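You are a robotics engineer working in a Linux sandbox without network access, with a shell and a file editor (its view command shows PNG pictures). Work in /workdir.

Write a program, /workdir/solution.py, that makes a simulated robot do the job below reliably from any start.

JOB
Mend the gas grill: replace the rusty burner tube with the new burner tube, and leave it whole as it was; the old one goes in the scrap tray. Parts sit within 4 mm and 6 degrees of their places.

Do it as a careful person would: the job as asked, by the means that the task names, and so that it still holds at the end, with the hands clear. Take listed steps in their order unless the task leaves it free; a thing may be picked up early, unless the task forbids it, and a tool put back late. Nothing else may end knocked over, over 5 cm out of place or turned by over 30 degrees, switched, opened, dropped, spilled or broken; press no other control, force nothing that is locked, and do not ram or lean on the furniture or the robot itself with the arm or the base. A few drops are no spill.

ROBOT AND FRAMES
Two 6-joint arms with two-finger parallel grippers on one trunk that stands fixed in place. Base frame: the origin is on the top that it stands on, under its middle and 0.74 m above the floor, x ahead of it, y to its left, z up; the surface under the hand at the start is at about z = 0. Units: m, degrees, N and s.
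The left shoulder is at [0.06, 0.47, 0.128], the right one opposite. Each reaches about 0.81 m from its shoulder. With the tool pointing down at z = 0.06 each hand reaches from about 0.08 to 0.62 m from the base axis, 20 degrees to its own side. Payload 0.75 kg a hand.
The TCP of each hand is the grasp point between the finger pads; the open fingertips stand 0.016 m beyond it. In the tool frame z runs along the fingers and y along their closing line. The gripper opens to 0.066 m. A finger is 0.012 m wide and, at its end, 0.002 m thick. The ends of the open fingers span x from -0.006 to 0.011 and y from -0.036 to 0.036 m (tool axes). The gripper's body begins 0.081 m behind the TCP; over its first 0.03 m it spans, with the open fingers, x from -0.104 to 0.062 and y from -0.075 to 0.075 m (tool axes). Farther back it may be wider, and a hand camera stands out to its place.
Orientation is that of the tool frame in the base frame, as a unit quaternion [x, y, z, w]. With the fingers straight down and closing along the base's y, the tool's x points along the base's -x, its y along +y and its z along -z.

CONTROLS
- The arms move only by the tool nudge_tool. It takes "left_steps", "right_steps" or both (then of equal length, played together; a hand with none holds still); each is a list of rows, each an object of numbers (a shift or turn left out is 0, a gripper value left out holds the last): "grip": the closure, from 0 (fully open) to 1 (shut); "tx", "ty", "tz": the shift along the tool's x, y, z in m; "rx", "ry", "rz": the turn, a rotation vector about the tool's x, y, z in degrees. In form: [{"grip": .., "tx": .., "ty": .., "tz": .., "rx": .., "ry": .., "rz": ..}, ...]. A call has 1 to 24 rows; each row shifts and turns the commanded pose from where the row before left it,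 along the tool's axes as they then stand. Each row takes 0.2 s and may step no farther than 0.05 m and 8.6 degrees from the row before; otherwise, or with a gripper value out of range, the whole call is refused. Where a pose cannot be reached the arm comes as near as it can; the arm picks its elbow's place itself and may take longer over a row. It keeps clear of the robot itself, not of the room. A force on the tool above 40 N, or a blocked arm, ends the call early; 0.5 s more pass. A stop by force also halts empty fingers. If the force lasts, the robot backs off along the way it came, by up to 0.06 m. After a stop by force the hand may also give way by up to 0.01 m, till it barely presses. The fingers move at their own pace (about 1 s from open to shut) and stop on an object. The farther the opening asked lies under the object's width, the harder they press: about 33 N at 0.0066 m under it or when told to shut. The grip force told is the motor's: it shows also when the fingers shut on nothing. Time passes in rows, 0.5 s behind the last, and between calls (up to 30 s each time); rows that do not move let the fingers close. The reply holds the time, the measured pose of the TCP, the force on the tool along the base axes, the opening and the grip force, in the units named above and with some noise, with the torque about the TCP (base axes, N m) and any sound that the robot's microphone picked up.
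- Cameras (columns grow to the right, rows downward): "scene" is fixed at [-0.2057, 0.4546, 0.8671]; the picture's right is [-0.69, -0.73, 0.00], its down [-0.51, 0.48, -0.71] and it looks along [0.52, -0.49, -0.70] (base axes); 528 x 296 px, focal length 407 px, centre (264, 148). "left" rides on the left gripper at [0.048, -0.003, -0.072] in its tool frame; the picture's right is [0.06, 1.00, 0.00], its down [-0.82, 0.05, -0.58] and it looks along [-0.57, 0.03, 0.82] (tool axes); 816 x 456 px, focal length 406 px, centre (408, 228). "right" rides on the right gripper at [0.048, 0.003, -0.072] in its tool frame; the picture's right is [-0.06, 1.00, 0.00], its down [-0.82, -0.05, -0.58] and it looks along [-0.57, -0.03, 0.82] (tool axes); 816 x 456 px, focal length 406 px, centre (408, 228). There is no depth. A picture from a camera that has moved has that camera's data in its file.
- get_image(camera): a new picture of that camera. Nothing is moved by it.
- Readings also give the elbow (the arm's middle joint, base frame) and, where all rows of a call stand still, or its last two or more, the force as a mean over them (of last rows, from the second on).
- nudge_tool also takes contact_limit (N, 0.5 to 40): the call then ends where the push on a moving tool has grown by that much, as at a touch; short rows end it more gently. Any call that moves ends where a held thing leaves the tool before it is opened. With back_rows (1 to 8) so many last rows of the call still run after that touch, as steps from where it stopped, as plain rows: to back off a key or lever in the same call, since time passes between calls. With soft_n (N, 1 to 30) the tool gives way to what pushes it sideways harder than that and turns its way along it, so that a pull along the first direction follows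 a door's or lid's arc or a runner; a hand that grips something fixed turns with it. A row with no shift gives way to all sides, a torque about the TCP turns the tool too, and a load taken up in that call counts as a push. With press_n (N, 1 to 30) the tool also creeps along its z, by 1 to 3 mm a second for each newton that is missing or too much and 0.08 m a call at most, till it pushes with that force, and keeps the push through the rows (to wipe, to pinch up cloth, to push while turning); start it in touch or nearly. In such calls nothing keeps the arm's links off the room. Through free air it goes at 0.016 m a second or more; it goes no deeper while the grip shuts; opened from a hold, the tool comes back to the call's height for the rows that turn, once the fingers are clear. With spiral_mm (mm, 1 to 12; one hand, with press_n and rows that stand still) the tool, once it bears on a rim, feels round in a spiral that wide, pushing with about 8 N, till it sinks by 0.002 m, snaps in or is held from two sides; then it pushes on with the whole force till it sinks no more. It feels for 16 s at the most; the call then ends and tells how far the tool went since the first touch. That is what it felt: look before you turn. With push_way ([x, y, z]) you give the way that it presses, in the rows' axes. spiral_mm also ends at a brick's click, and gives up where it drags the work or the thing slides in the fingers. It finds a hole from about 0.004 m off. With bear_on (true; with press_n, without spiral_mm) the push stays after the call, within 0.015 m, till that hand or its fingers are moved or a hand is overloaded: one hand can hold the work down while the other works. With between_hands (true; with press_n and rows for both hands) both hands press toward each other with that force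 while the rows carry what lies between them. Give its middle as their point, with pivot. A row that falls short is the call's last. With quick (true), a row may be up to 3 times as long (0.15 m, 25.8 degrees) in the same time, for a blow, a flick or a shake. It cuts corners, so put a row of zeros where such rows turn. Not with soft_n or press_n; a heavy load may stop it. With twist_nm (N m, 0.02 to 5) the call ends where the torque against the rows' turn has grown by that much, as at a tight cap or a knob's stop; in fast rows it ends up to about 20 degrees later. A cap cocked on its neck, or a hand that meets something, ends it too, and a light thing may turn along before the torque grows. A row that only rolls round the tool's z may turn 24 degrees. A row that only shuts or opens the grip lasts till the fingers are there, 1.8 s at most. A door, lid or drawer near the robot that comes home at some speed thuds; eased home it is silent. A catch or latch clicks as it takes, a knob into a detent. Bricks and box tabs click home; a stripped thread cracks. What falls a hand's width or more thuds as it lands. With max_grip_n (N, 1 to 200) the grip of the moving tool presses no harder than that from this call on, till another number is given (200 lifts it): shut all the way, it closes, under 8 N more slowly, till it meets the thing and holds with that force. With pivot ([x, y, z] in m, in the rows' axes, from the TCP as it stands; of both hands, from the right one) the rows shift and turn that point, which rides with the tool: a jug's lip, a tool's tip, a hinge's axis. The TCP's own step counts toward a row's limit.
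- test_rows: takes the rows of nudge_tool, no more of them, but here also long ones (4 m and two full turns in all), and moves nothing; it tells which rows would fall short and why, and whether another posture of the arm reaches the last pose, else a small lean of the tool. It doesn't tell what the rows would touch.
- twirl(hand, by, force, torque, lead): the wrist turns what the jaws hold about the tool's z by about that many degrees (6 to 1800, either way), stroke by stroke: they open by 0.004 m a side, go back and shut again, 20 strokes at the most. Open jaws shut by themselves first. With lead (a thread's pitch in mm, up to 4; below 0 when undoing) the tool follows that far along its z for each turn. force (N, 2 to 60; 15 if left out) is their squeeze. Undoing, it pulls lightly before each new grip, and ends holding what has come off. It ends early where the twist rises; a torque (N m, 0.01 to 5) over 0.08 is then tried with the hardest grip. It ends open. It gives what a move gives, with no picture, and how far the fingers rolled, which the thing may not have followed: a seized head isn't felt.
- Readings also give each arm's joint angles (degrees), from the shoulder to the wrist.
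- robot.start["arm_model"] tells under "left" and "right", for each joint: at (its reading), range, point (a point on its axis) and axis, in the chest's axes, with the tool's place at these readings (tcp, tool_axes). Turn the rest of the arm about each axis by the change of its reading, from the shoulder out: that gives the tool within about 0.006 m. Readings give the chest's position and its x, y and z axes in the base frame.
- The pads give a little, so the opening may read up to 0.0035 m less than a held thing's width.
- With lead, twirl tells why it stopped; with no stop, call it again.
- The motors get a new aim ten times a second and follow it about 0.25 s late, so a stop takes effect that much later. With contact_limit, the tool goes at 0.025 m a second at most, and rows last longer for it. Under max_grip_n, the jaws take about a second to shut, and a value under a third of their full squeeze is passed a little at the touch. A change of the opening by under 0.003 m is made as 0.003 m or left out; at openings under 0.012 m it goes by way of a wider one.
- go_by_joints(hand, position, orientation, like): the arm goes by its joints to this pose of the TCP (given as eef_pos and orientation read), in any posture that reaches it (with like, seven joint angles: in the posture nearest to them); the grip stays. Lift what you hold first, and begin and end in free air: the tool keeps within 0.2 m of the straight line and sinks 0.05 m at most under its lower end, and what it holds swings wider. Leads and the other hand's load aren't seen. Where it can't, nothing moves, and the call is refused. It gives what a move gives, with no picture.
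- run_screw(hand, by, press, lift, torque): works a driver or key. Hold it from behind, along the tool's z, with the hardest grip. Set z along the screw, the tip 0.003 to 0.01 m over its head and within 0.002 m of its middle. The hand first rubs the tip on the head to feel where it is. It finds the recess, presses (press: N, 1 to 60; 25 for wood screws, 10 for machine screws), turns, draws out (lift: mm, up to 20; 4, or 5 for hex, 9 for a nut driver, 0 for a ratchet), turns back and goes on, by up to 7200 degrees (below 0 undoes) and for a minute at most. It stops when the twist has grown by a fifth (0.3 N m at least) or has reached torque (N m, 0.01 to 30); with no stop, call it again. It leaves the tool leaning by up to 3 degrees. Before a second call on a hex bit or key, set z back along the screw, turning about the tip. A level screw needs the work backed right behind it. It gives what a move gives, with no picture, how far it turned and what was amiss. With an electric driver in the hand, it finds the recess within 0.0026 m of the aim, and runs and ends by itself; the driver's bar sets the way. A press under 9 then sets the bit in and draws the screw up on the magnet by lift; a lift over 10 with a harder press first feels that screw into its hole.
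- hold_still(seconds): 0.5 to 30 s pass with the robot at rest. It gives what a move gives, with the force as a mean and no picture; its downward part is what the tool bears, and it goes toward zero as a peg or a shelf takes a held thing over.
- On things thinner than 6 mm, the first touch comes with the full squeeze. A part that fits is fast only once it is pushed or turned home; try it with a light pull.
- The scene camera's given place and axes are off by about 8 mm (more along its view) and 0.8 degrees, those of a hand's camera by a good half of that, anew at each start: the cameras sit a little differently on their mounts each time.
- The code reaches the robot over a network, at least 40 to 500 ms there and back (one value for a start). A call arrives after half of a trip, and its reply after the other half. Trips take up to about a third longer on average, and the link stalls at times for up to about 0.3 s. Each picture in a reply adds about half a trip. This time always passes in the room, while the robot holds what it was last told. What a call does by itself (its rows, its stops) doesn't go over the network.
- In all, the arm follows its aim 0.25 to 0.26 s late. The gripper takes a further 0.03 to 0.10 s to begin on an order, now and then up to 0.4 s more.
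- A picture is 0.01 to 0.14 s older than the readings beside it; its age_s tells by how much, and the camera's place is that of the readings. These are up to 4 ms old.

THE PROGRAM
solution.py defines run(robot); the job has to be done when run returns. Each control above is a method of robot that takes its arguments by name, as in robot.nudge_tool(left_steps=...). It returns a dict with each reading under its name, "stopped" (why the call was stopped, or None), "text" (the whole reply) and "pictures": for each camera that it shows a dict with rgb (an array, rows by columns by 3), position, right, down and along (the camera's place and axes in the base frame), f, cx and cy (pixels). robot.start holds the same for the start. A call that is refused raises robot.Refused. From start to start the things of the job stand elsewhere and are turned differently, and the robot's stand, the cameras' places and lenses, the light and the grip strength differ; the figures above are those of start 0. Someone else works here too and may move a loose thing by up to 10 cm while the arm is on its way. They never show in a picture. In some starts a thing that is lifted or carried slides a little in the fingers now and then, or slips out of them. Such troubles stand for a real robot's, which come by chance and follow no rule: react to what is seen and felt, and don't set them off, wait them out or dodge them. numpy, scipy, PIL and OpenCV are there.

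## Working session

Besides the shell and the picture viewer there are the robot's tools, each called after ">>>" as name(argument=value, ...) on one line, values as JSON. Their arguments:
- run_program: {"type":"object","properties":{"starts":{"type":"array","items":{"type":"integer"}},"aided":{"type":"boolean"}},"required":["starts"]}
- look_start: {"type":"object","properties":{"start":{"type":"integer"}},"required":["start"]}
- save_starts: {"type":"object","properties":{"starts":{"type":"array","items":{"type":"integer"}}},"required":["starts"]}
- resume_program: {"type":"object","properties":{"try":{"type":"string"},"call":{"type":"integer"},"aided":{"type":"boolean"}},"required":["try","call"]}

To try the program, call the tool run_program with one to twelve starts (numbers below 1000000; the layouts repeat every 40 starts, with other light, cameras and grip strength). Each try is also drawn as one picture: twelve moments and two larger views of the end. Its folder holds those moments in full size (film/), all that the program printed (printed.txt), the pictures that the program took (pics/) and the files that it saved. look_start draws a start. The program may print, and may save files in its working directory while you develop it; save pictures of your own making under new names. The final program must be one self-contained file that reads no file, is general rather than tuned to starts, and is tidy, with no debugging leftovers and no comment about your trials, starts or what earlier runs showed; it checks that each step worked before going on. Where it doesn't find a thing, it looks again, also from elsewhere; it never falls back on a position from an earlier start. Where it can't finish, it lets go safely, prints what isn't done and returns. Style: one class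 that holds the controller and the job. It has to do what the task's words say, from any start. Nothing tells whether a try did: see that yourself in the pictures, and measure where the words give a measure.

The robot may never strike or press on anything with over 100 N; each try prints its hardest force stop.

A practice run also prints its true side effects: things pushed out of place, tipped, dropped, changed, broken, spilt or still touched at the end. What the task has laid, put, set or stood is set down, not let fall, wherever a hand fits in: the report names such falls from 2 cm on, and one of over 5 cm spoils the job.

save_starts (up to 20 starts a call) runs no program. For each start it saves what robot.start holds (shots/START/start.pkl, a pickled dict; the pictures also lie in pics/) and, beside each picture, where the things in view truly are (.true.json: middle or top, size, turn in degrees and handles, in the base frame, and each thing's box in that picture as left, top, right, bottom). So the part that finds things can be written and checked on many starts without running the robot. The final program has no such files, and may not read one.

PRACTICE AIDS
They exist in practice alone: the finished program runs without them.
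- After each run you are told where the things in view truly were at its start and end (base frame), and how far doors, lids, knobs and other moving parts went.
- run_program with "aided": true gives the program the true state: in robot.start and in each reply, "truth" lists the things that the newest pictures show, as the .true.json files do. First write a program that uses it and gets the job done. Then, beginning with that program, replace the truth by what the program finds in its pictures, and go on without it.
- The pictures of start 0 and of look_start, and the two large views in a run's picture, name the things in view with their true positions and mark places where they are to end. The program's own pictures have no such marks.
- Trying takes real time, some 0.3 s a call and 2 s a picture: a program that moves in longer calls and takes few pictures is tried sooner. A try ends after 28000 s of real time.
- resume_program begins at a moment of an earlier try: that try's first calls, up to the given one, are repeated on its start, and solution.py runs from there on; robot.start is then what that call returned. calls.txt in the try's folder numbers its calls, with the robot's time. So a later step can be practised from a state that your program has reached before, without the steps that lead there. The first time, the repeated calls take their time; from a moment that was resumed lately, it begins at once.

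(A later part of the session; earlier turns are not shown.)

```bash
cd /workdir; cat src/20_models.py src/25_plan.py
```

```text
# ---------------------------------------------------------------- the things

RIM = (0.166, 0.116, 0.128)
HALF_PITCH = 0.084
PADS = shift(z=0.008)
TUBE_ENDS = np.array([(0, -0.094, 0.026), (0, 0.098, 0.003)])


def rim_edges():
    a, b, z = RIM
    return np.vstack([edge((s * a, -b, z), (s * a, b, z), (s, 0, 0), 30, RED) for s in (-1, 1)]
                     + [edge((-a, s * b, z), (a, s * b, z), (0, s, 0), 40, RED) for s in (-1, 1)])


def grate_edges():
    rows = [bar((-0.07, y, 0.0155), (0.07, y, 0.0155), 0.0024, 8) for y in np.arange(-5, 6) * 0.022]
    for s in (-1, 1):
        rows.append(edge((s * 0.08, -0.112, 0.018), (s * 0.08, 0.112, 0.018), (-s, 0, 0), 40))
        rows += [edge((s * 0.074, y - 0.006, 0.018), (s * 0.074, y + 0.006, 0.018), (s, 0, 0), 2)
                 for y in np.arange(-4.5, 5) * 0.022]
        rows += [edge((s * 0.074, e * 0.114, 0.018), (s * 0.08, e * 0.114, 0.018), (0, -e, 0), 3)
                 for e in (-1, 1)]
    return np.vstack(rows)


def shield_edges():
    rows = []
    for s in (-1, 1):
        for y in np.arange(-2, 3) * 0.0492:
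            rows += [edge((s * 0.026, y + e * 0.0146, 0.0129), (s * 0.002, y + e * 0.0146, 0.025),
                          (0, -e, 0), 5) for e in (-1, 1)]
            rows.append(edge((s * 0.0281, y - 0.014, 0.0119), (s * 0.0281, y + 0.014, 0.0119),
                             (-s, 0, 0), 6, EITHER))
        for y in np.arange(-1.5, 2) * 0.0492:
            rows += [edge((s * x, y - 0.008, 0.0118), (s * x, y + 0.008, 0.0118), (s * e, 0, 0), 3)
                     for x, e in ((0.0281, -1), (0.0259, 1))]
    return np.vstack(rows)


def tube_edges():
    """The collar with its window lies toward -y, the tab with its hole toward +y."""
    rows = [bar((0, -0.076, 0.013), (0, 0.06, 0.013), 0.01106, 24, EITHER),
            bar((0, -0.106, 0.013), (0, -0.082, 0.013), 0.013, 5, EITHER),
            edge((-0.011, 0.0693, 0.0238), (0.011, 0.0693, 0.0238), (0, 1, 0), 20, EITHER),
            edge((-0.014, 0.1095, 0.0025), (0.014, 0.1095, 0.0025), (0, -1, 0), 8, EITHER),
            spot(np.array([0, 0.0983, 0.0025]), (0.0035, 0, 0), (0, 0.0035, 0), 10)]
    rows[-2][:, FACING], rows[-1][:, FACING] = (0, 0.21, 0.98), (0, 0.37, 0.93)
    ports = np.vstack([spot(np.array([0, k * 0.008, 0.0111]), (0.00104, 0, 0), (0, 0.00104, 0),
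                            8 if abs(k) == 8 else 4) for k in range(-8, 9)])
    ports[:, FACING] *= 1.6
    for s in (-1, 1):
        rows += [moved(ports, shift(z=0.013) @ turn("y", s * 38)),
                 edge((s * 0.0141, 0.088, 0.0025), (s * 0.0141, 0.1095, 0.0025), (-s, 0, 0), 6, EITHER),
                 edge((s * 0.0038, -0.1017, 0.0258), (s * 0.0038, -0.0863, 0.0258), (s, 0, 0), 6),
                 edge((-0.0038, s * 0.0077 - 0.094, 0.0258), (0.0038, s * 0.0077 - 0.094, 0.0258),
                      (0, s, 0), 6)]
    return np.vstack(rows)


def tube_flanks(channel):
    return bar((0, -0.1, 0.013), (0, 0.075, 0.013), 0.0113, 24, channel)


def finger_edges(opening):
    rows = []
    for s in (-1, 1):
        y = s * opening / 2
        rows += [edge((-0.0022, y, 0.016), (-0.019, y + s * 0.0047, -0.03), (0, -s, 0), 20),
                 edge((0.0077, y, 0.016), (-0.0022, y, 0.016), (0, -s, 0), 8),
                 edge((0.0077, y + s * 0.0017, 0.016), (0.0139, y + s * 0.0153, -0.015),
                      (1, 0, 0.3), 20)]
    return np.vstack(rows)


def finger_hull(opening, side):
    """Corners, in the tool's frame, of what a finger hides from its camera."""
    corners = np.array([(-0.0022, 0, 0.016), (0.0077, 0, 0.016), (0.0077, 0.0017, 0.016),
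                        (-0.026, 0.0068, -0.05), (0.0185, 0.0255, -0.038), (0.012, 0.06, -0.05),
                        (-0.026, 0.09, -0.05)])
    return (corners + (0, opening / 2, 0)) * (1, side, 1)


def tray_edges():
    a, b, z = 0.06, 0.14, 0.028
    return np.vstack([edge((s * a, 0.01 - b, z), (s * a, b - 0.01, z), (-s, 0, 0), 30, YELLOW)
                      for s in (-1, 1)]
                     + [edge((0.01 - a, s * b, z), (a - 0.01, s * b, z), (0, -s, 0), 15, YELLOW)
                        for s in (-1, 1)])


def box_corners(size):
    """Corners of a box of half width, half length and height that stands on its origin."""
    return np.array(list(product((-size[0], size[0]), (-size[1], size[1]), (0, size[2]))))


def make_tray():
    return SimpleNamespace(name="scrap tray", edges=tray_edges(), rough=tray_edges(), period=0,
                           size=(0.06, 0.14, 0.028), turns=(0, 180), pose=None, seen=False)


def make_part(grasps, **facts):
    """A part of the grill.

    seat is its pose in the grill, and up to entry above that it can touch what guides it there.
    The fingers come opened to spread and close on width. Its pattern repeats along y with period.
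    rough is the model that is scanned for, solids are boxes that hide what lies behind the part.
    Between two looks it may move in the fingers by about creep; the hand makes up for a turn of
    up to leeway round each of its axes. Each grasp is a pose of the TCP in the part's frame, its
    cost and whether the hand fits into the firebox that way. To drag it, a grasp may be shifted
    by one of its handles.
    """
    part = SimpleNamespace(**facts, pose=None, seen=False, held=None, untouched=True)
    part.grasps, part.awkward, part.narrow = (np.array(column) for column in zip(*grasps))
    part.shunned = {name: np.zeros(len(grasps)) for name in SIDES}
    part.corners = box_corners(part.size)
    part.drags = np.array([shift(x, y) @ grasp for x, y in part.handles for grasp in part.grasps])
    part.rough = facts.get("rough", part.edges[::2])
    part.solids = facts.get("solids", [part.corners])
    part.outline = np.array(list(product((-1, 0, 1), np.linspace(-1, 1, 9), [0]))) * part.size
    return part


def make_grate():
    grasps = [(shift(0, y, 0.0155) @ pointing_down(facing, pitch, roll) @ shift(z=-0.004 - abs(roll) / 2500),
               (pitch / 30) ** 2 + (roll / 8) ** 2 + 70 * abs(y), True)
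              for facing, pitch, roll, y in product((0, 180), (0, 8, 16, 24), (-5, 0, 5),
                                                    (-0.022, 0, 0.022))]
    solids = ([box_corners((0.08, 0.0025, 0.005)) + (0, k * 0.022, 0.013) for k in range(-5, 6)]
              + [box_corners((0.003, 0.114, 0.006)) + (s * 0.077, 0, 0.012) for s in (-1, 1)])
    return make_part(grasps, name="grate", edges=grate_edges(), size=(0.08, 0.114, 0.018),
                     solids=solids, seat=shift(HALF_PITCH, 0, 0.107), offcentre=0,
                     spread=0.058, width=0.048, period=0.022, turns=(0, 180), rolls=(-5, 0, 5),
                     creep=(0.0002, 0.001, 0.0015, 1.5, 1.5, 1), leeway=(6, 4, 10),
                     handles=product((-0.045, 0, 0.045), (-0.066, 0, 0.066)))


def make_shield():
    grasps = [(shift(0, y, 0.008) @ pointing_down(facing, pitch) @ shift(z=-0.012),
               (pitch / 35) ** 2 + 25 * abs(y), True)
              for facing, pitch, y in product((90, -90), (0, 7, 14, 21), (-0.012, 0, 0.012))]
    return make_part(grasps, name="heat shield", edges=shield_edges(), size=(0.028, 0.113, 0.026),
                     seat=shift(HALF_PITCH, 0, 0.075), entry=0.016, offcentre=0,
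                     spread=FULL_OPENING, width=0.0556, period=0.0492, turns=(0, 180), rolls=(-6, 0, 6),
                     creep=(0.001, 0.0015, 0.0015, 1.5, 2, 1), leeway=(6, 3, 10),
                     handles=product([0], (-0.08, -0.04, 0, 0.04, 0.08)))


def make_tube(name, colour):
    narrow = [(0, 0), (0, 4), (0, 8), (7, 0), (7, 5), (14, 0), (14, 3), (18, 0)]
    wide = [(0, 16), (7, 11), (7, 16), (15, 8), (15, 16), (28, 0), (28, 7), (28, 16)]
    grasps = [(shift(0, y, 0.013) @ pointing_down(facing, pitch, signed) @ shift(z=-(roll / 320) ** 2)
               @ inv(PADS), (pitch / 35) ** 2 + (roll / 12) ** 2 + 60 * abs(y), (pitch, roll) in narrow)
              for (pitch, roll), facing, y in product(narrow + wide, (90, -90), (-0.008, 0, 0.008))
              for signed in sorted({-roll, roll})]
    rough = np.vstack([edge((0, -0.107, 0.015), (0, 0.107, 0.015), (1, 0, 0), 40, colour),
                       tube_flanks(GREY if colour == STEEL else EITHER)])
    return make_part(grasps, name=name, edges=tube_edges(), rough=rough, size=(0.014, 0.11, 0.026),
                     seat=shift(HALF_PITCH, 0.004, 0.046), entry=0.024, offcentre=0.004,
                     spread=0.042, width=0.0205, period=0.008, turns=(0,), rolls=range(-45, 46, 15),
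                     creep=(0.001, 0.0015, 0.0015, 1.5, 2, 1), leeway=(6, 1.5, 10),
                     handles=product([0], (-0.06, -0.03, 0, 0.03, 0.055)))


def rustiness(view, tube):
    """For points on the back of a tube at that pose, whether they show the colour of rust."""
    back = np.array(list(product(np.linspace(-0.008, 0.008, 9), np.linspace(-0.1, 0.07, 170), [0.02])))
    return is_rust(view, colours_at(view, apply(tube, back)))


def yellowness(view, tray):
    floor = np.array(list(product(np.linspace(-0.04, 0.04, 9), np.linspace(-0.12, 0.12, 25), [0.004])))
    return is_yellow(view, colours_at(view, apply(tray, floor)))


def share_of(flags):
    return flags.sum() / max(len(flags), 1)


def guess_poses(view, thing, z, centre, half):
    """Poses up to half from centre at which a thing that rests at height z may show.

    A tube is found as a line first, and then tried along that line either way round.
    """
    poses = scan(view, thing.rough, z, centre, half, np.arange(0, 180, 2.5), 12)
    if len(thing.turns) > 1:
        return poses[:4]
    fits = [best_fit(view, tube_flanks(EITHER), pose, pose, (0.003, 0.001, 0.0005, 0.3, 0.3, 3),
                     reaches_for(view, pose, 0.005), 3) for pose in poses]
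    lines = []
    for result in sorted(fits, key=lambda r: -r.merit):
        if all((np.abs(inv(line) @ result.pose)[(0, 1, 0), (3, 3, 1)] > (0.004, 0.03, 0.05)).any()
               for line in lines):
            lines.append(result.pose)
    slides = (shift(y=np.arange(-5, 6) * thing.period)[:, None] @ turn("z", (0, 180))).reshape(-1, 4, 4)
    return [max((fit(view, thing.edges, pose, pose, (0.002, 0.003, 0.002, 1, 2, 1),
                     reaches_for(view, pose, 0.003)[::2]) for pose in line @ slides),
                key=lambda r: r.merit).pose for line in lines[:4]]


def track(view, thing, pose, frame, sigma, trusted=False):
    """Fit a thing near pose, also one step of its pattern to either side.

    A trusted pose is not given up for such a step as long as it suits the picture.
    """
    if trusted:
        first = best_fit(view, thing.edges, pose, frame, sigma, reaches_for(view, pose, 0.002), 4)
        if first.share > 0.6 and abs((inv(pose) @ first.pose)[1, 3]) < 0.0025:
            return first
    first = best_fit(view, thing.edges, pose, frame, sigma, reaches_for(view, pose, 2.5 * max(sigma[:3])), 6)
    if not thing.period or first.share < 0.3:
        return first
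    results = [fit(view, thing.edges, first.pose @ shift(y=k * thing.period), frame, sigma, (3, 2))
               for k in (-1, 0, 1)]
    return max(results, key=lambda r: r.merit - 3 * norm(r.pose[:3, 3] - pose[:3, 3]) / thing.period)


def track_in_hand(view, part):
    """The pose of a held part, or None; it may have slid, swung or rolled between the pads."""
    pose, pads = view.tool @ part.held, view.tool @ PADS
    edges = part.edges.copy()
    edges[~edges[:, FACING].any(1), CHANNEL] = EITHER
    part = SimpleNamespace(**{**vars(part), "edges": edges})
    frame = pose.copy()
    frame[:3, 3] = pads[:3, 3]
    result = track(view, part, pose, frame, part.creep, trusted=True)
    if result.share < 0.62 or result.hits < 45:
        along = "x" if abs(part.held[0, 0]) > 0.5 else "y"
        starts = [raised(pads, -slide) @ turn("y", swing) @ inv(pads) @ frame @ turn(along, roll)
                  @ inv(frame) @ pose for slide, swing, roll in product(
                      (-0.003, 0, 0.004, 0.009), (-30, -20, -12, -6, 0, 6, 12, 20, 30), part.rolls)]
        wide = np.multiply(part.creep, (1, 1, 1.3, 2, 2, 1))
        results = [fit(view, edges[::2], start, start @ inv(pose) @ frame, wide, (16, 9, 5, 3))
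                   for start in starts]
        results = [track(view, part, r.pose, r.pose @ inv(pose) @ frame, wide)
                   for r in sorted(results, key=lambda r: -r.merit)[:4]]
        result = max([result] + results, key=lambda r: r.merit)
    return result.pose if result.share > 0.52 and result.hits > 45 else None


def hold(part, held):
    """Note how a part lies in the fingers, and work out the grasp to place it by.

    That is the true grasp, but turned no farther from the planned one than the part's leeway;
    skew is the angle that is left over. The grasp aloft is higher by as much as the part droops.
    """
    turned = np.degrees(to_vector(inv(part.way.grasp @ held))[3:])
    excess = turned - np.clip(turned, np.negative(part.leeway), part.leeway)
    pads = shift(*(inv(held) @ PADS)[:3, 3])
    rest = pads @ from_vector(np.r_[0, 0, 0, -np.radians(excess)]) @ inv(pads)
    part.held, part.grasp, part.skew = held, rest @ inv(held), norm(excess)
    part.aloft = raised(part.grasp, -min(apply(rest, part.corners)[:, 2].min(), 0))


def alike(thing, pose, other):
    """Of the poses that look the same for a thing, the one that is turned most like other."""
    return min((pose @ turn("z", yaw) for yaw in thing.turns), key=lambda p: gap(p, other)[1])


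def expected(thing, pose):
    """Whether pose is about where the thing was last known to be."""
    last = thing.pose
    return last is not None and np.less(gap(alike(thing, pose, last), last), (0.006, 4)).all()


def sits(part, goal, height, level=0.009):
    """Whether every corner of the part is that near to where it is at goal."""
    miss = apply(alike(part, part.pose, goal), part.corners) - apply(goal, part.corners)
    return np.abs(miss[:, 2]).max() < height and norm(miss[:, :2], axis=1).max() < level


OTHER_HALF = np.vstack([rim_edges(), moved(grate_edges(), shift(-HALF_PITCH, 0, 0.107))])
WHOLE_GRILL = np.vstack([OTHER_HALF, moved(grate_edges(), shift(HALF_PITCH, 0, 0.107))])
GRILL_BOXES = ((0.173, 0.123, 0.128), (0.206, 0.055, 0.11), (0.16, 0.136, 0.1), (0.1, 0.156, 0.09))
ROBOT_BOXES = [(shift(x=-0.1), (0.115, 0.025, 1)), (shift(), (0.045, 0.045, 0.09))] + [
    (flat(SHOULDER[0], side * SHOULDER[1], yaw), (0.11, 0.05, 1))
    for side, yaw in product((1, -1), (0, 45, 90, 135))]


def sight_grill(view, model, near):
    """The pose of the grill in a hand's picture, or None; the camera's pose may be degrees off."""
    poses = scan(view, model[::3], 0, near[:2, 3], 0.2, yaw_of(near) + np.arange(-90, 90, 3), 3, 0.004)
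    results = []
    for pose in [near] + poses:
        rough = best_fit(view, rim_edges(), pose, raised(pose, RIM[2]),
                         (0.015, 0.015, 0.015, 4, 4, 3), (40, 25, 15, 8), 3)
        results.append(best_fit(view, model, rough.pose, rough.pose @ shift(z=RIM[2]),
                                (0.003, 0.003, 0.003, 1, 1, 0.7), (8, 5, 3, 3), 4))
    result = max(results, key=lambda r: r.merit)
    return result.pose if result.share > 0.6 and result.hits > len(model) / 4 else None


# ---------------------------------------------------------------- planning

LONGEST_REACH = 0.599
WIDEST_WAIST = 75.7
CARRY_HEIGHT = 0.146
STRAIGHT_RISE = 0.03
LEANS = (0, 4, 8, 12, 16, 20)
IMPOSSIBLE = 30
HANDOVER_COST = 2.5
MOST_SKEW = 6
SEAT, TABLE, TRAY, ASIDE = "seat", "table", "tray", "aside"
MAP_CENTRE, MAP_HALF, MAP_CELL = np.array([0.3, 0.0]), 0.8, 0.005
MAP_SHAPE = (2 * round(MAP_HALF / MAP_CELL) + 1,) * 2
MAP_LEVELS = (0.034, 0.114, 0.134)
WORKSPACE = (shift(0.4), (0.45, 0.67, 1))


def wrist_of(arm, tools):
    return tools[..., :3, 3] - WRIST_TO_TCP * tools[..., :3, 2] - arm.shoulder


def spare_swing(arm, wrist):
    """How far the arm may still swing toward the trunk."""
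    bearing = np.degrees(np.arctan2(wrist[..., 1], wrist[..., 0]))
    return WIDEST_WAIST + arm.side * (bearing + arm.offset[0])


def within_reach(arm, pose):
    """The pose, shifted on its level as far as the arm's length and the trunk demand."""
    wrist = wrist_of(arm, pose)
    radius = np.sqrt(max(LONGEST_REACH ** 2 - wrist[2] ** 2, 0.01))
    back = turn("z", arm.side * max(-spare_swing(arm, wrist), 0))[:2, :2]
    return shift(*back @ wrist[:2] * min(radius / norm(wrist[:2]), 1) - wrist[:2]) @ pose


def polar(arm, point):
    """Bearing and level distance of a point from a shoulder."""
    x, y = np.asarray(point)[:2] - arm.shoulder[:2]
    return np.degrees(np.arctan2(y, x)), np.hypot(x, y)


def arc(arm, start, goal):
    """Poses that swing round the shoulder, drawing in and rising early, reaching out late."""
    q0, q1 = inverse(arm, start), inverse(arm, goal)
    spin = (q0[0] - q1[0]) + (q1[5] - q0[5])
    rest = goal[:3, :3] @ start[:3, :3].T @ turn("z", -spin)[:3, :3]
    spin += np.degrees(np.arctan2(rest[1, 0] - rest[0, 1], rest[0, 0] + rest[1, 1]))
    lean = to_vector(inv(turn("z", spin) @ start) @ goal)[3:]
    (b0, r0), (b1, r1) = polar(arm, start[:3, 3]), polar(arm, goal[:3, 3])
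    z0, z1 = start[2, 3], goal[2, 3]
    inner, upper = min(r0, r1, 0.55 - 0.003 * min(abs(b1 - b0), 50)), max(z0, z1)
    length = np.radians(abs(b1 - b0)) * inner + 1.5 * (r0 + r1 - 2 * inner + abs(z1 - z0))
    count = 2 + int(max(length / 0.022, (abs(spin) + np.degrees(norm(lean))) / 4.2))
    poses = []
    for t in np.sin(np.arange(1, count) / count * np.pi / 2) ** 2:
        early, late = (1 - t) ** 3, t ** 3
        pose = turn("z", t * spin) @ start @ from_vector(np.r_[0, 0, 0, t * lean])
        pose[:3, 3] = (flat(*arm.shoulder[:2], b0 + t * (b1 - b0))
                       @ shift(inner + early * (r0 - inner) + late * (r1 - inner), 0,
                               upper + early * (z0 - upper) + late * (z1 - upper)))[:3, 3]
        poses.append(within_reach(arm, pose))
    return np.array(poses + [goal])


def lifted(arm, part, poses, lean, rise=None):
    """The part on its way up from poses, by default at the height where it is carried.

    Once free of its seat it moves midway between the walls and leans, so that the wrist comes
    nearer to the shoulder.
    """
    top = np.maximum(CARRY_HEIGHT - poses[..., 2, 3], STRAIGHT_RISE + 0.01)
    rise = top if rise is None else np.minimum(rise, top)
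    away = np.einsum("...i,...ij->...j", poses[..., :2, 3] - arm.shoulder[:2], poses[..., :2, :2])
    angle = lean * np.clip((rise - STRAIGHT_RISE) / (top - STRAIGHT_RISE), 0, 1) / norm(away, axis=-1)
    pitch, roll = np.clip(angle * away[..., 1], -10, 10), -angle * away[..., 0]
    dip = np.radians(part.size[1] * np.abs(pitch) + part.size[0] * np.abs(roll))
    middle = shift(0, np.interp(rise - STRAIGHT_RISE, (0, 0.02), (0, -part.offcentre)), part.size[2] / 2)
    return (shift(z=rise + dip) @ poses @ middle @ turn("x", pitch) @ turn("y", roll)
            @ shift(z=-part.size[2] / 2))


def stretch(arm, tools):
    """A cost that rises as the arm straightens or nears the trunk, and steeply where it cannot go."""
    wrist = wrist_of(arm, tools)
    reach, spare = norm(wrist, axis=-1), spare_swing(arm, wrist)
    return (np.maximum(10 * reach - 5, 0) ** 2 + 3000 * np.maximum(reach - LONGEST_REACH, 0)
            + np.maximum(1 - spare / 3, 0) / 2 + 30 * np.maximum(-spare, 0))


def lift_costs(arm, part, poses, grasps):
    """For each lean, pose and grasp, what it costs to lift the part."""
    return np.array([stretch(arm, lifted(arm, part, poses, lean)[..., None, :, :] @ grasps) + lean / 25
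                     for lean in LEANS])


def gripper_points(spread):
    """Points on the fingers, the camera and the underside of the gripper, in the tool's frame."""
    half = [(0.003, spread / 2 + 0.002, 0.016), (0.01, spread / 2 + 0.015, -0.015),
            (0, spread / 2 + 0.042, -0.05), (0.07, 0.022, -0.062), (0.062, 0.02, -0.081),
            (-0.104, 0.02, -0.081)] + [(x, 0.075, -0.077) for x in (-0.104, -0.05, 0.005, 0.062)]
    return np.vstack([half, np.array(half) * (1, -1, 1)])


def map_cells(points):
    cells = np.round((points[..., :2] - MAP_CENTRE + MAP_HALF) / MAP_CELL).astype(np.int32)
    return np.clip(cells, 0, MAP_SHAPE[0] - 1)


def footprints(boxes, above=0.0):
    """A map of the table that is 1 under the boxes that stand taller than above."""
    covered = np.zeros(MAP_SHAPE, np.uint8)
    for pose, size in boxes:
        corners = apply(pose, box_corners(size))
        if corners[:, 2].max() > above:
            cv2.fillConvexPoly(covered, cv2.convexHull(map_cells(corners)), 1)
    return covered


def bare_table(views, boxes):
    """A map of the table between the boxes, and beyond them where a view shows its plain colour."""
    between = np.zeros(MAP_SHAPE, np.uint8)
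    corners = [apply(pose, box_corners(np.add(size, 0.02))) for pose, size in boxes]
    cv2.fillConvexPoly(between, cv2.convexHull(map_cells(np.vstack(corners))), 1)
    x, y = np.meshgrid(*(np.linspace(c - MAP_HALF, c + MAP_HALF, MAP_SHAPE[0]) for c in MAP_CENTRE))
    bare, square = between.copy(), np.ones((5, 5))
    for view in views:
        for points in corners[len(ROBOT_BOXES):]:
            hide(view, points)
        rgb, shown = top_view(view, MAP_CENTRE, MAP_HALF, 0, MAP_CELL)
        r, g, b = np.moveaxis(np.log(cv2.medianBlur(rgb, 3) + 8.0), -1, 0)
        colour = np.dstack([g / 0.45, (r - g) / 0.05, (b - g) / 0.05])
        shown &= np.hypot(x - view.pose[0, 3], y - view.pose[1, 3]) < 0.5
        surely = shown & ((between > 0) | (np.hypot(x - view.pose[0, 3], y - view.pose[1, 3]) < 0.2))
        if surely.sum() > 200:
            plain = shown & (np.abs(colour - np.median(colour[surely], axis=0)).max(-1) < 1)
            bare |= cv2.morphologyEx(plain.astype(np.uint8), cv2.MORPH_OPEN, square)
    bare = cv2.erode(cv2.morphologyEx(bare, cv2.MORPH_CLOSE, square), np.ones((9, 9)))
    return (bare | between) & footprints([WORKSPACE]) > 0


def crowding_map(boxes, bare):
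    """For each level over the table, what it costs to be near the boxes or off the bare table."""
    doubtful = cv2.GaussianBlur(1 - bare.astype(np.float32), (0, 0), 0.015 / MAP_CELL)
    layers = []
    for level, weight in zip((0,) + MAP_LEVELS, (4, 2, 2, 1.5)):
        room = cv2.distanceTransform(1 - footprints(boxes, level), cv2.DIST_L2, 5) * MAP_CELL
        layers.append(np.interp(room, (0, 0.005, 0.012, 0.025, 0.05), (30, 6, 1.5, 0.4, 0))
                      + weight * doubtful ** 2)
    return np.array(layers)


def crowding(costs, points):
    cells = map_cells(points)
    met = costs[np.searchsorted(MAP_LEVELS, points[..., 2]), cells[..., 1], cells[..., 0]]
    return met.max(-1) + met.mean(-1)


def effort(arm, part, poses, grasps, costs):
    """For each pose and grasp, what it costs to take or set the part there.

    costs is a crowding map, or None within the grill.
    """
    tools = poses[:, None] @ grasps
    q = inverse(arm, tools)
    beyond = np.maximum(JOINT_LOW + 8 - q, q - JOINT_HIGH + 8).clip(0)
    beyond[..., 2] *= q[..., 2] > 90
    total = (stretch(arm, raised(tools, STRAIGHT_RISE)) + beyond.sum(-1) + (q[..., 5] / 250) ** 2
             + lift_costs(arm, part, poses, grasps).min(0))
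    if costs is None:
        return total + stretch(arm, tools)
    return total + crowding(costs, apply(tools, gripper_points(part.spread)))


def table_spots(part, arms, costs, count):
    """Roomy places for the part on the table that all these arms may reach, and their costs."""
    x, y = (a.ravel() for a in np.meshgrid(np.arange(0, 0.7, 0.015), np.arange(-0.7, 0.7, 0.015)))
    wrists = [wrist_of(arm, shift(x, y)) for arm in arms]
    radii = np.array([norm(wrist[:, :2], axis=1) for wrist in wrists])
    spare = np.array([spare_swing(arm, wrist) for arm, wrist in zip(arms, wrists)])
    remote = (np.maximum(10 * radii - 5, 0) ** 2 + np.maximum(-spare / 6, 0) ** 2).sum(0)
    near = (radii.min(0) > 0.25) & (remote < 5)
    poses = (shift(x[near], y[near])[:, None] @ turn("z", np.arange(0, 360, 15))).reshape(-1, 4, 4)
    crowded = crowding(costs, apply(poses, part.outline))
    luck = 2.5 * np.random.default_rng(0).random(len(poses))
    best = np.argsort(crowded + remote[near].repeat(24) + luck)[:count]
    return poses[best], crowded[best]


def over(container, size, pose):
    """Whether the middle of a thing lies within the outline of a container."""
    return bool((np.abs((inv(container) @ pose)[:2, 3]) < size[:2]).all())


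def best_lean(arm, part, pose, grasp):
    return LEANS[lift_costs(arm, part, pose, grasp[None]).argmin()]


def cheapest(arm, part, poses, grasps, total, costs, place):
    """Of the moves with the least total, the best one when its way through the air counts too."""
    ways = []
    for index in np.argsort(total, axis=None)[:120:8]:
        i, j = np.unravel_index(index, total.shape)
        if ways and total[i, j] > min(way.cost for way in ways):
            break
        path = arc(arm, *(lifted(arm, part, pose, best_lean(arm, part, pose, grasps[j])) @ grasps[j]
                          for pose in (part.pose, poses[i])))
        points = np.vstack([gripper_points(part.width), apply(inv(grasps[j]), part.outline)])
        ways.append(SimpleNamespace(cost=total[i, j] + crowding(costs, apply(path, points)).max(),
                                    arm=arm, grasp=grasps[j], goal=poses[i], place=place))
    return min(ways, key=lambda way: way.cost)
```

```bash
cd /workdir; cat src/30_control.py src/35_find.py
```

```text
# ---------------------------------------------------------------- the controller and the job

GRILL_VIEWS = ((0.30, 0, 5), (0.24, 60, 0), (0.25, -60, 0), (0.22, 0, 22),
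               (0.27, 30, 10), (0.27, -30, 10), (0.22, 0, 0))
PUSH = np.array([1, 2, 3, 4, 5, 6, 7, 8, 9, 9, 8, 7, 6, 5, 4, 3]) / 1000
ROW_KEYS = ("tx", "ty", "tz", "rx", "ry", "rz")


class Lost(Exception):
    """The part is no longer in the fingers."""


class Stuck(Exception):
    """The job cannot go on."""


class GrillRepair:
    """Drives both arms through the repair, guided by the cameras."""

    def __init__(self, robot):
        self.robot = robot
        self.reply = robot.start
        self.fresh = True
        self.arms = self.left, self.right = make_arm("left"), make_arm("right")
        for arm in self.arms:
            camera = make_view(robot.start["pictures"][arm.name]).pose
            arm.eye = arm.stated_eye = inv(read_pose(robot.start, arm)) @ camera
        self.grill, self.grill_seen = None, True
        self.bare = np.zeros(MAP_SHAPE, bool)
        self.tray = make_tray()
        self.grate, self.shield = make_grate(), make_shield()
        self.old, self.new = make_tube("rusty tube", RUST), make_tube("new tube", STEEL)
        self.parts = [self.grate, self.shield, self.old, self.new]
        self.todo = [(self.grate, TABLE), (self.shield, TABLE), (self.old, TRAY), (self.new, SEAT),
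                     (self.shield, SEAT), (self.grate, SEAT)]

    # ------------------------------------------------------------ moving

    def joints(self, arm):
        """The joints' readings; those of the right arm count in mirror image."""
        angles = np.array(self.reply[arm.name + "_joint angles"])[[0, 1, 3, 4, 5, 6]]
        return angles * (arm.side, 1, 1, arm.side, 1, arm.side)

    def tool(self, arm):
        """Where the TCP truly is."""
        return forward(arm, inverse(arm, read_pose(self.reply, arm)) + arm.offset)

    def opening(self, arm):
        return self.reply[arm.name + "_opening"]

    def take_in(self, reply):
        """Keep a reply; what a joint has moved by is no longer lead of its command."""
        before = [self.joints(arm) for arm in self.arms]
        self.reply, self.fresh = reply, True
        for arm, angles in zip(self.arms, before):
            arm.lead -= self.joints(arm) - angles

    def refresh(self):
        if not self.fresh:
            self.take_in(self.robot.hold_still(seconds=0.5))

    def follow(self, arm, poses, touching=False):
        """Lead the TCP through true poses; return whether the move ran to its end.

        Friction makes each joint trail its command by its play, so the command leads by as
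        much. Lead and play are estimated from the free moves.
        """
        self.refresh()
        start = self.joints(arm)
        aims, side, mark = [start + arm.lead], np.zeros(6), start
        for q in inverse(arm, np.array(poses)) - arm.offset:
            moves = np.abs(q - mark) > 0.07
            side, mark = np.where(moves, np.sign(q - mark), side), np.where(moves, q, mark)
            aims.append(q + np.where(side, side * arm.play, 0.7 * np.clip(arm.lead, -arm.play, arm.play)))
        commanded = list(forward(arm, np.array(aims + aims[-1:])))
        rows = []
        for a, b in zip(commanded, commanded[1:]):
            v = to_vector(inv(a) @ b)
            parts = 1 + int(max(norm(v[:3]) / 0.045, norm(v[3:]) / 0.14))
            steps = [from_vector(v * k / parts) for k in range(parts + 1)]
            for c, d in zip(steps, steps[1:]):
                v = to_vector(inv(c) @ d)
                rows.append(dict(zip(ROW_KEYS, np.r_[v[:3], np.degrees(v[3:])].tolist())))
        arm.lead = aims[-1] - start
        for batch in np.array_split(rows, 1 + (len(rows) - 1) // 24):
            self.take_in(self.robot.nudge_tool(**{arm.name + "_steps": list(batch)}))
            if self.reply["stopped"] or "short" in self.reply["text"]:
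                arm.lead[:] = 0
                arm.doubt[:, 0, 0] = 1
                return False
        if not touching:
            self.learn_play(arm, side, self.joints(arm) - start)
        return True

    @staticmethod
    def learn_play(arm, side, travelled):
        """A Kalman step for each joint: one that has been moving leads by just its play."""
        for j, doubt in enumerate(arm.doubt):
            doubt += np.diag([0.03 ** 2 + (0.02 * np.abs(travelled).max()) ** 2, 0.01 ** 2])
            if side[j] * travelled[j] > 0.15 or side[j] * arm.lead[j] > arm.play[j]:
                slope = np.array([1, -side[j]])
                gain = doubt @ slope / (slope @ doubt @ slope + 0.15 ** 2)
                change = gain * (arm.lead[j] - side[j] * arm.play[j])
                arm.lead[j] -= change[0]
                arm.play[j] = np.clip(arm.play[j] - change[1], 0.4 * USUAL_PLAY[j], 1.6 * USUAL_PLAY[j])
                doubt -= np.outer(gain, slope @ doubt)

    def glide(self, arm, goal, step=0.004, touching=False):
        """Go to goal in a straight line."""
        self.refresh()
        start = self.tool(arm)
        v = to_vector(inv(start) @ goal)
        count = 2 + int(max(norm(v[:3]) / step, np.degrees(norm(v[3:])) / 3))
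        return self.follow(arm, [start @ from_vector(v * k / count) for k in range(1, count + 1)],
                           touching)

    def settle(self, arm, goal, level=0.0007, height=0.0015):
        """Glide to goal and correct until the TCP is within the given distances of it."""
        for _ in range(6):
            if not self.glide(arm, goal):
                return False
            miss = self.tool(arm)[:3, 3] - goal[:3, 3]
            if norm(miss[:2]) < level and abs(miss[2]) < height and gap(self.tool(arm), goal)[1] < 0.5:
                break
        return True

    def swing(self, arm, goal):
        self.refresh()
        return self.follow(arm, arc(arm, self.tool(arm), goal))

    def set_opening(self, arm, opening):
        row = {"grip": float(np.clip(1 - opening / FULL_OPENING, 0, 1))}
        self.take_in(self.robot.nudge_tool(**{arm.name + "_steps": [row]}))

    def fold(self, arm, bearing=0.0, pitch=0.0):
        """Draw the arm in, high over the table; bearing counts toward the other arm."""
        goal = (flat(*arm.shoulder[:2], -bearing * arm.side)
                @ shift(0.22, 0, 0.29) @ pointing_down(0, pitch))
        distance, angle = gap(self.tool(arm), goal)
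        if distance > 0.03 or angle > 8:
            self.swing(arm, goal)

    def make_room(self, arm):
        self.fold(self.right if arm is self.left else self.left)

    def nearer_arm(self, y):
        return self.left if y > 0 else self.right

    # ------------------------------------------------------------ looking

    def picture(self, camera):
        self.fresh = False
        return make_view(self.robot.get_image(camera=camera)["pictures"][camera])

    def look(self, arm):
        """A new view from a hand, with the camera's true pose and the fingers marked as hidden."""
        view = self.picture(arm.name)
        view.arm, view.joints = arm, inverse(arm, view.pose @ inv(arm.stated_eye))
        self.place_view(view)
        hide_fingers(view, self.opening(arm))
        return view

    def look_at(self, arm, target, height, around=0.0, pitch=0.0):
        self.make_room(arm)
        self.swing(arm, self.viewpoint(arm, np.array(target), height, around, pitch))
        return self.look(arm)

    @staticmethod
    def place_view(view):
        view.tool = forward(view.arm, view.joints + view.arm.offset)
        view.pose = view.tool @ view.arm.eye

    @staticmethod
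    def viewpoint(arm, target, height, around, pitch):
        """A TCP pose at the given height whose camera has the target before it."""
        ahead = (height + 0.072 - target[2]) * np.tan(np.radians(27 + pitch)) - 0.048
        bearing, radius = polar(arm, target)
        place = flat(*target[:2], bearing + around) @ shift(-min(ahead, radius - 0.2), 0, height)
        for _ in range(3):
            x, y = target[:2] - place[:2, 3]
            facing = np.degrees(np.arctan2(y, x)) if ahead < radius - 0.2 else bearing + around
            place = within_reach(arm, shift(*place[:3, 3]) @ pointing_down(facing, pitch))
        return place

    # ------------------------------------------------------------ calibrating

    def find_own_fingers(self, arm):
        """Learn from the outline of its fingers how a camera sits on the hand."""
        for bearing, pitch in ((0, -12), (25, -12), (-20, -12), (50, -12), (0, 5)):
            self.fold(arm, bearing, pitch)
            view = self.look(arm)
            view.hidden[:] = 0
            result = best_fit(view, finger_edges(self.opening(arm)), view.tool, view.pose,
                              (0.004, 0.004, 0.005, 0.4, 0.4, 0.4), (30, 15, 8, 4, 3), 12)
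            if result.share > 0.7:
                arm.eye = inv(result.pose) @ view.pose
                return
        raise Stuck(f"the {arm.name} camera does not make out its own fingers")

    def spy_grill(self):
        """A rough place of the grill, from the scene camera or else from a hand's."""
        view = self.picture("scene")
        poses = scan(view, WHOLE_GRILL[::3], 0, np.array([0.35, 0.0]), 0.4, np.arange(-180, 0, 3), 4,
                     cell=0.004, slack=0)
        result = max((fit(view, WHOLE_GRILL, p, p, (0.01, 0.01, 0.008, 0.8, 0.8, 3), (3, 2, 2))
                      for p in poses), key=lambda r: r.merit)
        if result.share > 0.3:
            return flattened(result.pose)
        for y in (0.1, -0.1, 0.35, -0.35):
            view = self.look_at(self.nearer_arm(y), (0.35, y, RIM[2]), 0.3)
            pose = sight_grill(view, WHOLE_GRILL, flat(0.35, y, -90))
            if pose is not None:
                return flattened(pose)
        raise Stuck("the grill is nowhere to be seen")

    def solve_calibration(self, sightings, eyes):
        """Fit the joints' offsets, the cameras' mounts and the grill's place to the sightings."""
        scale = np.r_[[0.001] * 3, np.radians([0.25] * 3)]
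        mount = np.r_[[0.0007] * 3, np.radians([0.25] * 3)]

        def misses(v):
            grill = flat(*v[24:])
            return np.array([
                to_vector(inv(grill @ inv(seen)) @ forward(arm, q + v[12 * i:12 * i + 6])
                          @ eyes[i] @ from_vector(v[12 * i + 6:12 * i + 12] * mount)) / scale
                for arm, q, seen in sightings for i in [int(arm is self.right)]])

        prior = np.tile([1 / 3] * 6 + [1] * 6, 2)
        v = least_squares(lambda v: np.r_[misses(v).ravel(), v[:24] * prior],
                          np.r_[np.zeros(24), self.grill[:2, 3], yaw_of(self.grill)]).x
        for arm, eye, values in zip(self.arms, eyes, v[:24].reshape(2, 12)):
            arm.offset, arm.eye = values[:6], eye @ from_vector(values[6:] * mount)
        self.grill = flat(*v[24:])

    def calibrate(self):
        """Look at the grill from several sides with each hand, to learn the joints' errors."""
        for arm in self.arms:
            self.find_own_fingers(arm)
        eyes = [arm.eye for arm in self.arms]
        self.grill = self.spy_grill()
        views, sightings = [], []
        for arm in self.arms:
            count = 0
            for height, around, pitch in GRILL_VIEWS:
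                view = self.look_at(arm, raised(self.grill, RIM[2])[:3, 3], height, around, pitch)
                pose = sight_grill(view, WHOLE_GRILL, self.grill)
                if pose is not None:
                    self.grill = self.grill if views else flattened(pose)
                    views.append(view)
                    sightings.append((arm, view.joints, inv(view.pose) @ pose))
                    self.solve_calibration(sightings, eyes)
                    count += 1
                if count == 4:
                    break
            if count < 2:
                raise Stuck(f"the {arm.name} camera does not make out the grill")
        for view in views:
            self.place_view(view)
        return views
    # ------------------------------------------------------------ finding things

    def survey(self, views):
        """Find the rusty side of the grill, the tray, the new tube and the bare table."""
        rust = [sum(rustiness(view, self.grill @ turn("z", yaw) @ self.old.seat).sum() for view in views)
                for yaw in (0, 180)]
        if max(rust) < 2 * min(rust) + 20:
            raise Stuck("no burner tube stands out as the rusty one")
        self.grill = self.grill @ turn("z", 180 * np.argmax(rust))
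        for part in (self.grate, self.shield, self.old):
            part.pose, part.seen = self.grill @ part.seat, True
        around = []
        for arm in reversed(self.arms):
            self.make_room(arm)
            for bearing in (65, 25, -15):
                self.fold(arm, bearing, 6)
                around.append(self.look(arm))
        for thing in (self.tray, self.new):
            if not any(self.recognise(view, thing, (view.tool @ shift(-0.13, 0, 0.29))[:3, 3], 0.3)
                       for view in around):
                self.search(thing)
        self.bare = bare_table(views + around, self.boxes())

    def in_grill(self, pose):
        return over(self.grill, RIM, pose)

    def looks_right(self, view, thing, result):
        """Whether a fit is good, and shows that very thing rather than its like."""
        if result.share < (0.42 if expected(thing, result.pose) else 0.6) or result.hits < 38:
            return False
        if thing is self.tray:
            return share_of(yellowness(view, result.pose)) > 0.5
        x, _, z = (inv(self.grill) @ result.pose)[:3, 3]
        if x < -0.03 and 0.03 < z < 0.112:  # its twin in the other half of the grill
            return False
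        if thing is self.old or thing is self.new:
            return (len(colours_at(view, apply(result.pose, TUBE_ENDS))) > 0
                    and (share_of(rustiness(view, result.pose)) > 0.4) == (thing is self.old))
        return True

    def recognise(self, view, thing, centre, half):
        """Find a thing in a view, up to half from centre; keep its pose and tell if it was there."""
        beside = SimpleNamespace(**{**vars(view), "hidden": view.hidden.copy()})
        hide(beside, apply(self.grill, box_corners(GRILL_BOXES[0])))
        poses, levels = [] if thing.pose is None else [thing.pose], [0]
        if thing is not self.tray and norm(centre[:2] - self.grill[:2, 3]) < 0.25:
            poses += list(self.grill @ thing.seat @ turn("z", (0, 180)))
            levels += [thing.seat[2, 3], RIM[2]]
        for z in levels:
            poses += guess_poses(view if z else beside, thing, z, centre, half)
            results = [track(view if self.in_grill(pose) else beside, thing, pose, pose,
                             (0.003, 0.003, 0.003, 1.5, 2, 1.5)) for pose in poses]
            poses, results = [], [result for result in results if self.looks_right(view, thing, result)]
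            thing.seen = bool(results)
            if thing.seen:
                pose = max(results, key=lambda r: r.merit + 8 * expected(thing, r.pose)).pose
                thing.pose = pose if thing.pose is None else alike(thing, pose, thing.pose)
                break
        return thing.seen

    def search(self, thing):
        """Look for a thing where it was last, round about there, and then all over the table."""
        places = [(x, y, 0) for y, x in product((-0.15, -0.4, 0.15, 0.4), (0.4, 0.2))]
        if thing.pose is not None:
            x, y = thing.pose[:2, 3]
            places = [(x, y, 0), (x, y, 55), (x, y, -55)] + places
        for x, y, around in places:
            target = np.array([x, y, 0.1 * self.in_grill(shift(x, y))])
            if self.recognise(self.look_at(self.nearer_arm(y), target, 0.24, around), thing, target, 0.2):
                return
        raise Stuck(f"the {thing.name} is nowhere to be seen")

    def search_grill(self):
        """Look whether the grill has been shifted; what lies in it has gone along."""
        for height, around, pitch in GRILL_VIEWS:
            view = self.look_at(self.nearer_arm(self.grill[1, 3]), raised(self.grill, RIM[2])[:3, 3],
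                                height, around, pitch)
            pose = sight_grill(view, OTHER_HALF, self.grill)
            if pose is not None:
                pose = flattened(pose @ shift(z=RIM[2]))
                if np.greater(gap(pose, self.grill), (0.003, 0.7)).any():
                    for part in self.parts:
                        if self.in_grill(part.pose):
                            part.pose = pose @ inv(self.grill) @ part.pose
                    self.grill = pose
                self.grill_seen = True
                return
        raise Stuck("the grill is no longer to be seen")

    def grill_stays(self, view):
        """Whether what shows of the grill past a held part is where it should be."""
        result = best_fit(view, OTHER_HALF, self.grill, raised(self.grill, RIM[2]),
                          (0.002, 0.002, 0.002, 0.4, 0.4, 0.5), reaches_for(view, view.tool, 0.004), 5)
        return result.share > 0.2

    def tray_stays(self, view):
        """Whether what shows of the tray past a held part is where it should be."""
        pose = self.tray.pose
        result = track(view, self.tray, pose, pose, (0.003, 0.003, 0.002, 1, 1, 1.5))
        return result.share > 0.4 and (~yellowness(view, result.pose)).sum() < 8

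    def see_in_hand(self, part):
        """Measure how the part lies in the fingers; return the view, with the part as hidden."""
        view = self.look(part.way.arm)
        pose = track_in_hand(view, part)
        part.seen = pose is not None
        if part.seen:
            hold(part, inv(view.tool) @ pose)
        part.pose = view.tool @ part.held
        for solid in part.solids:
            hide(view, apply(part.pose, solid))
        return view
```

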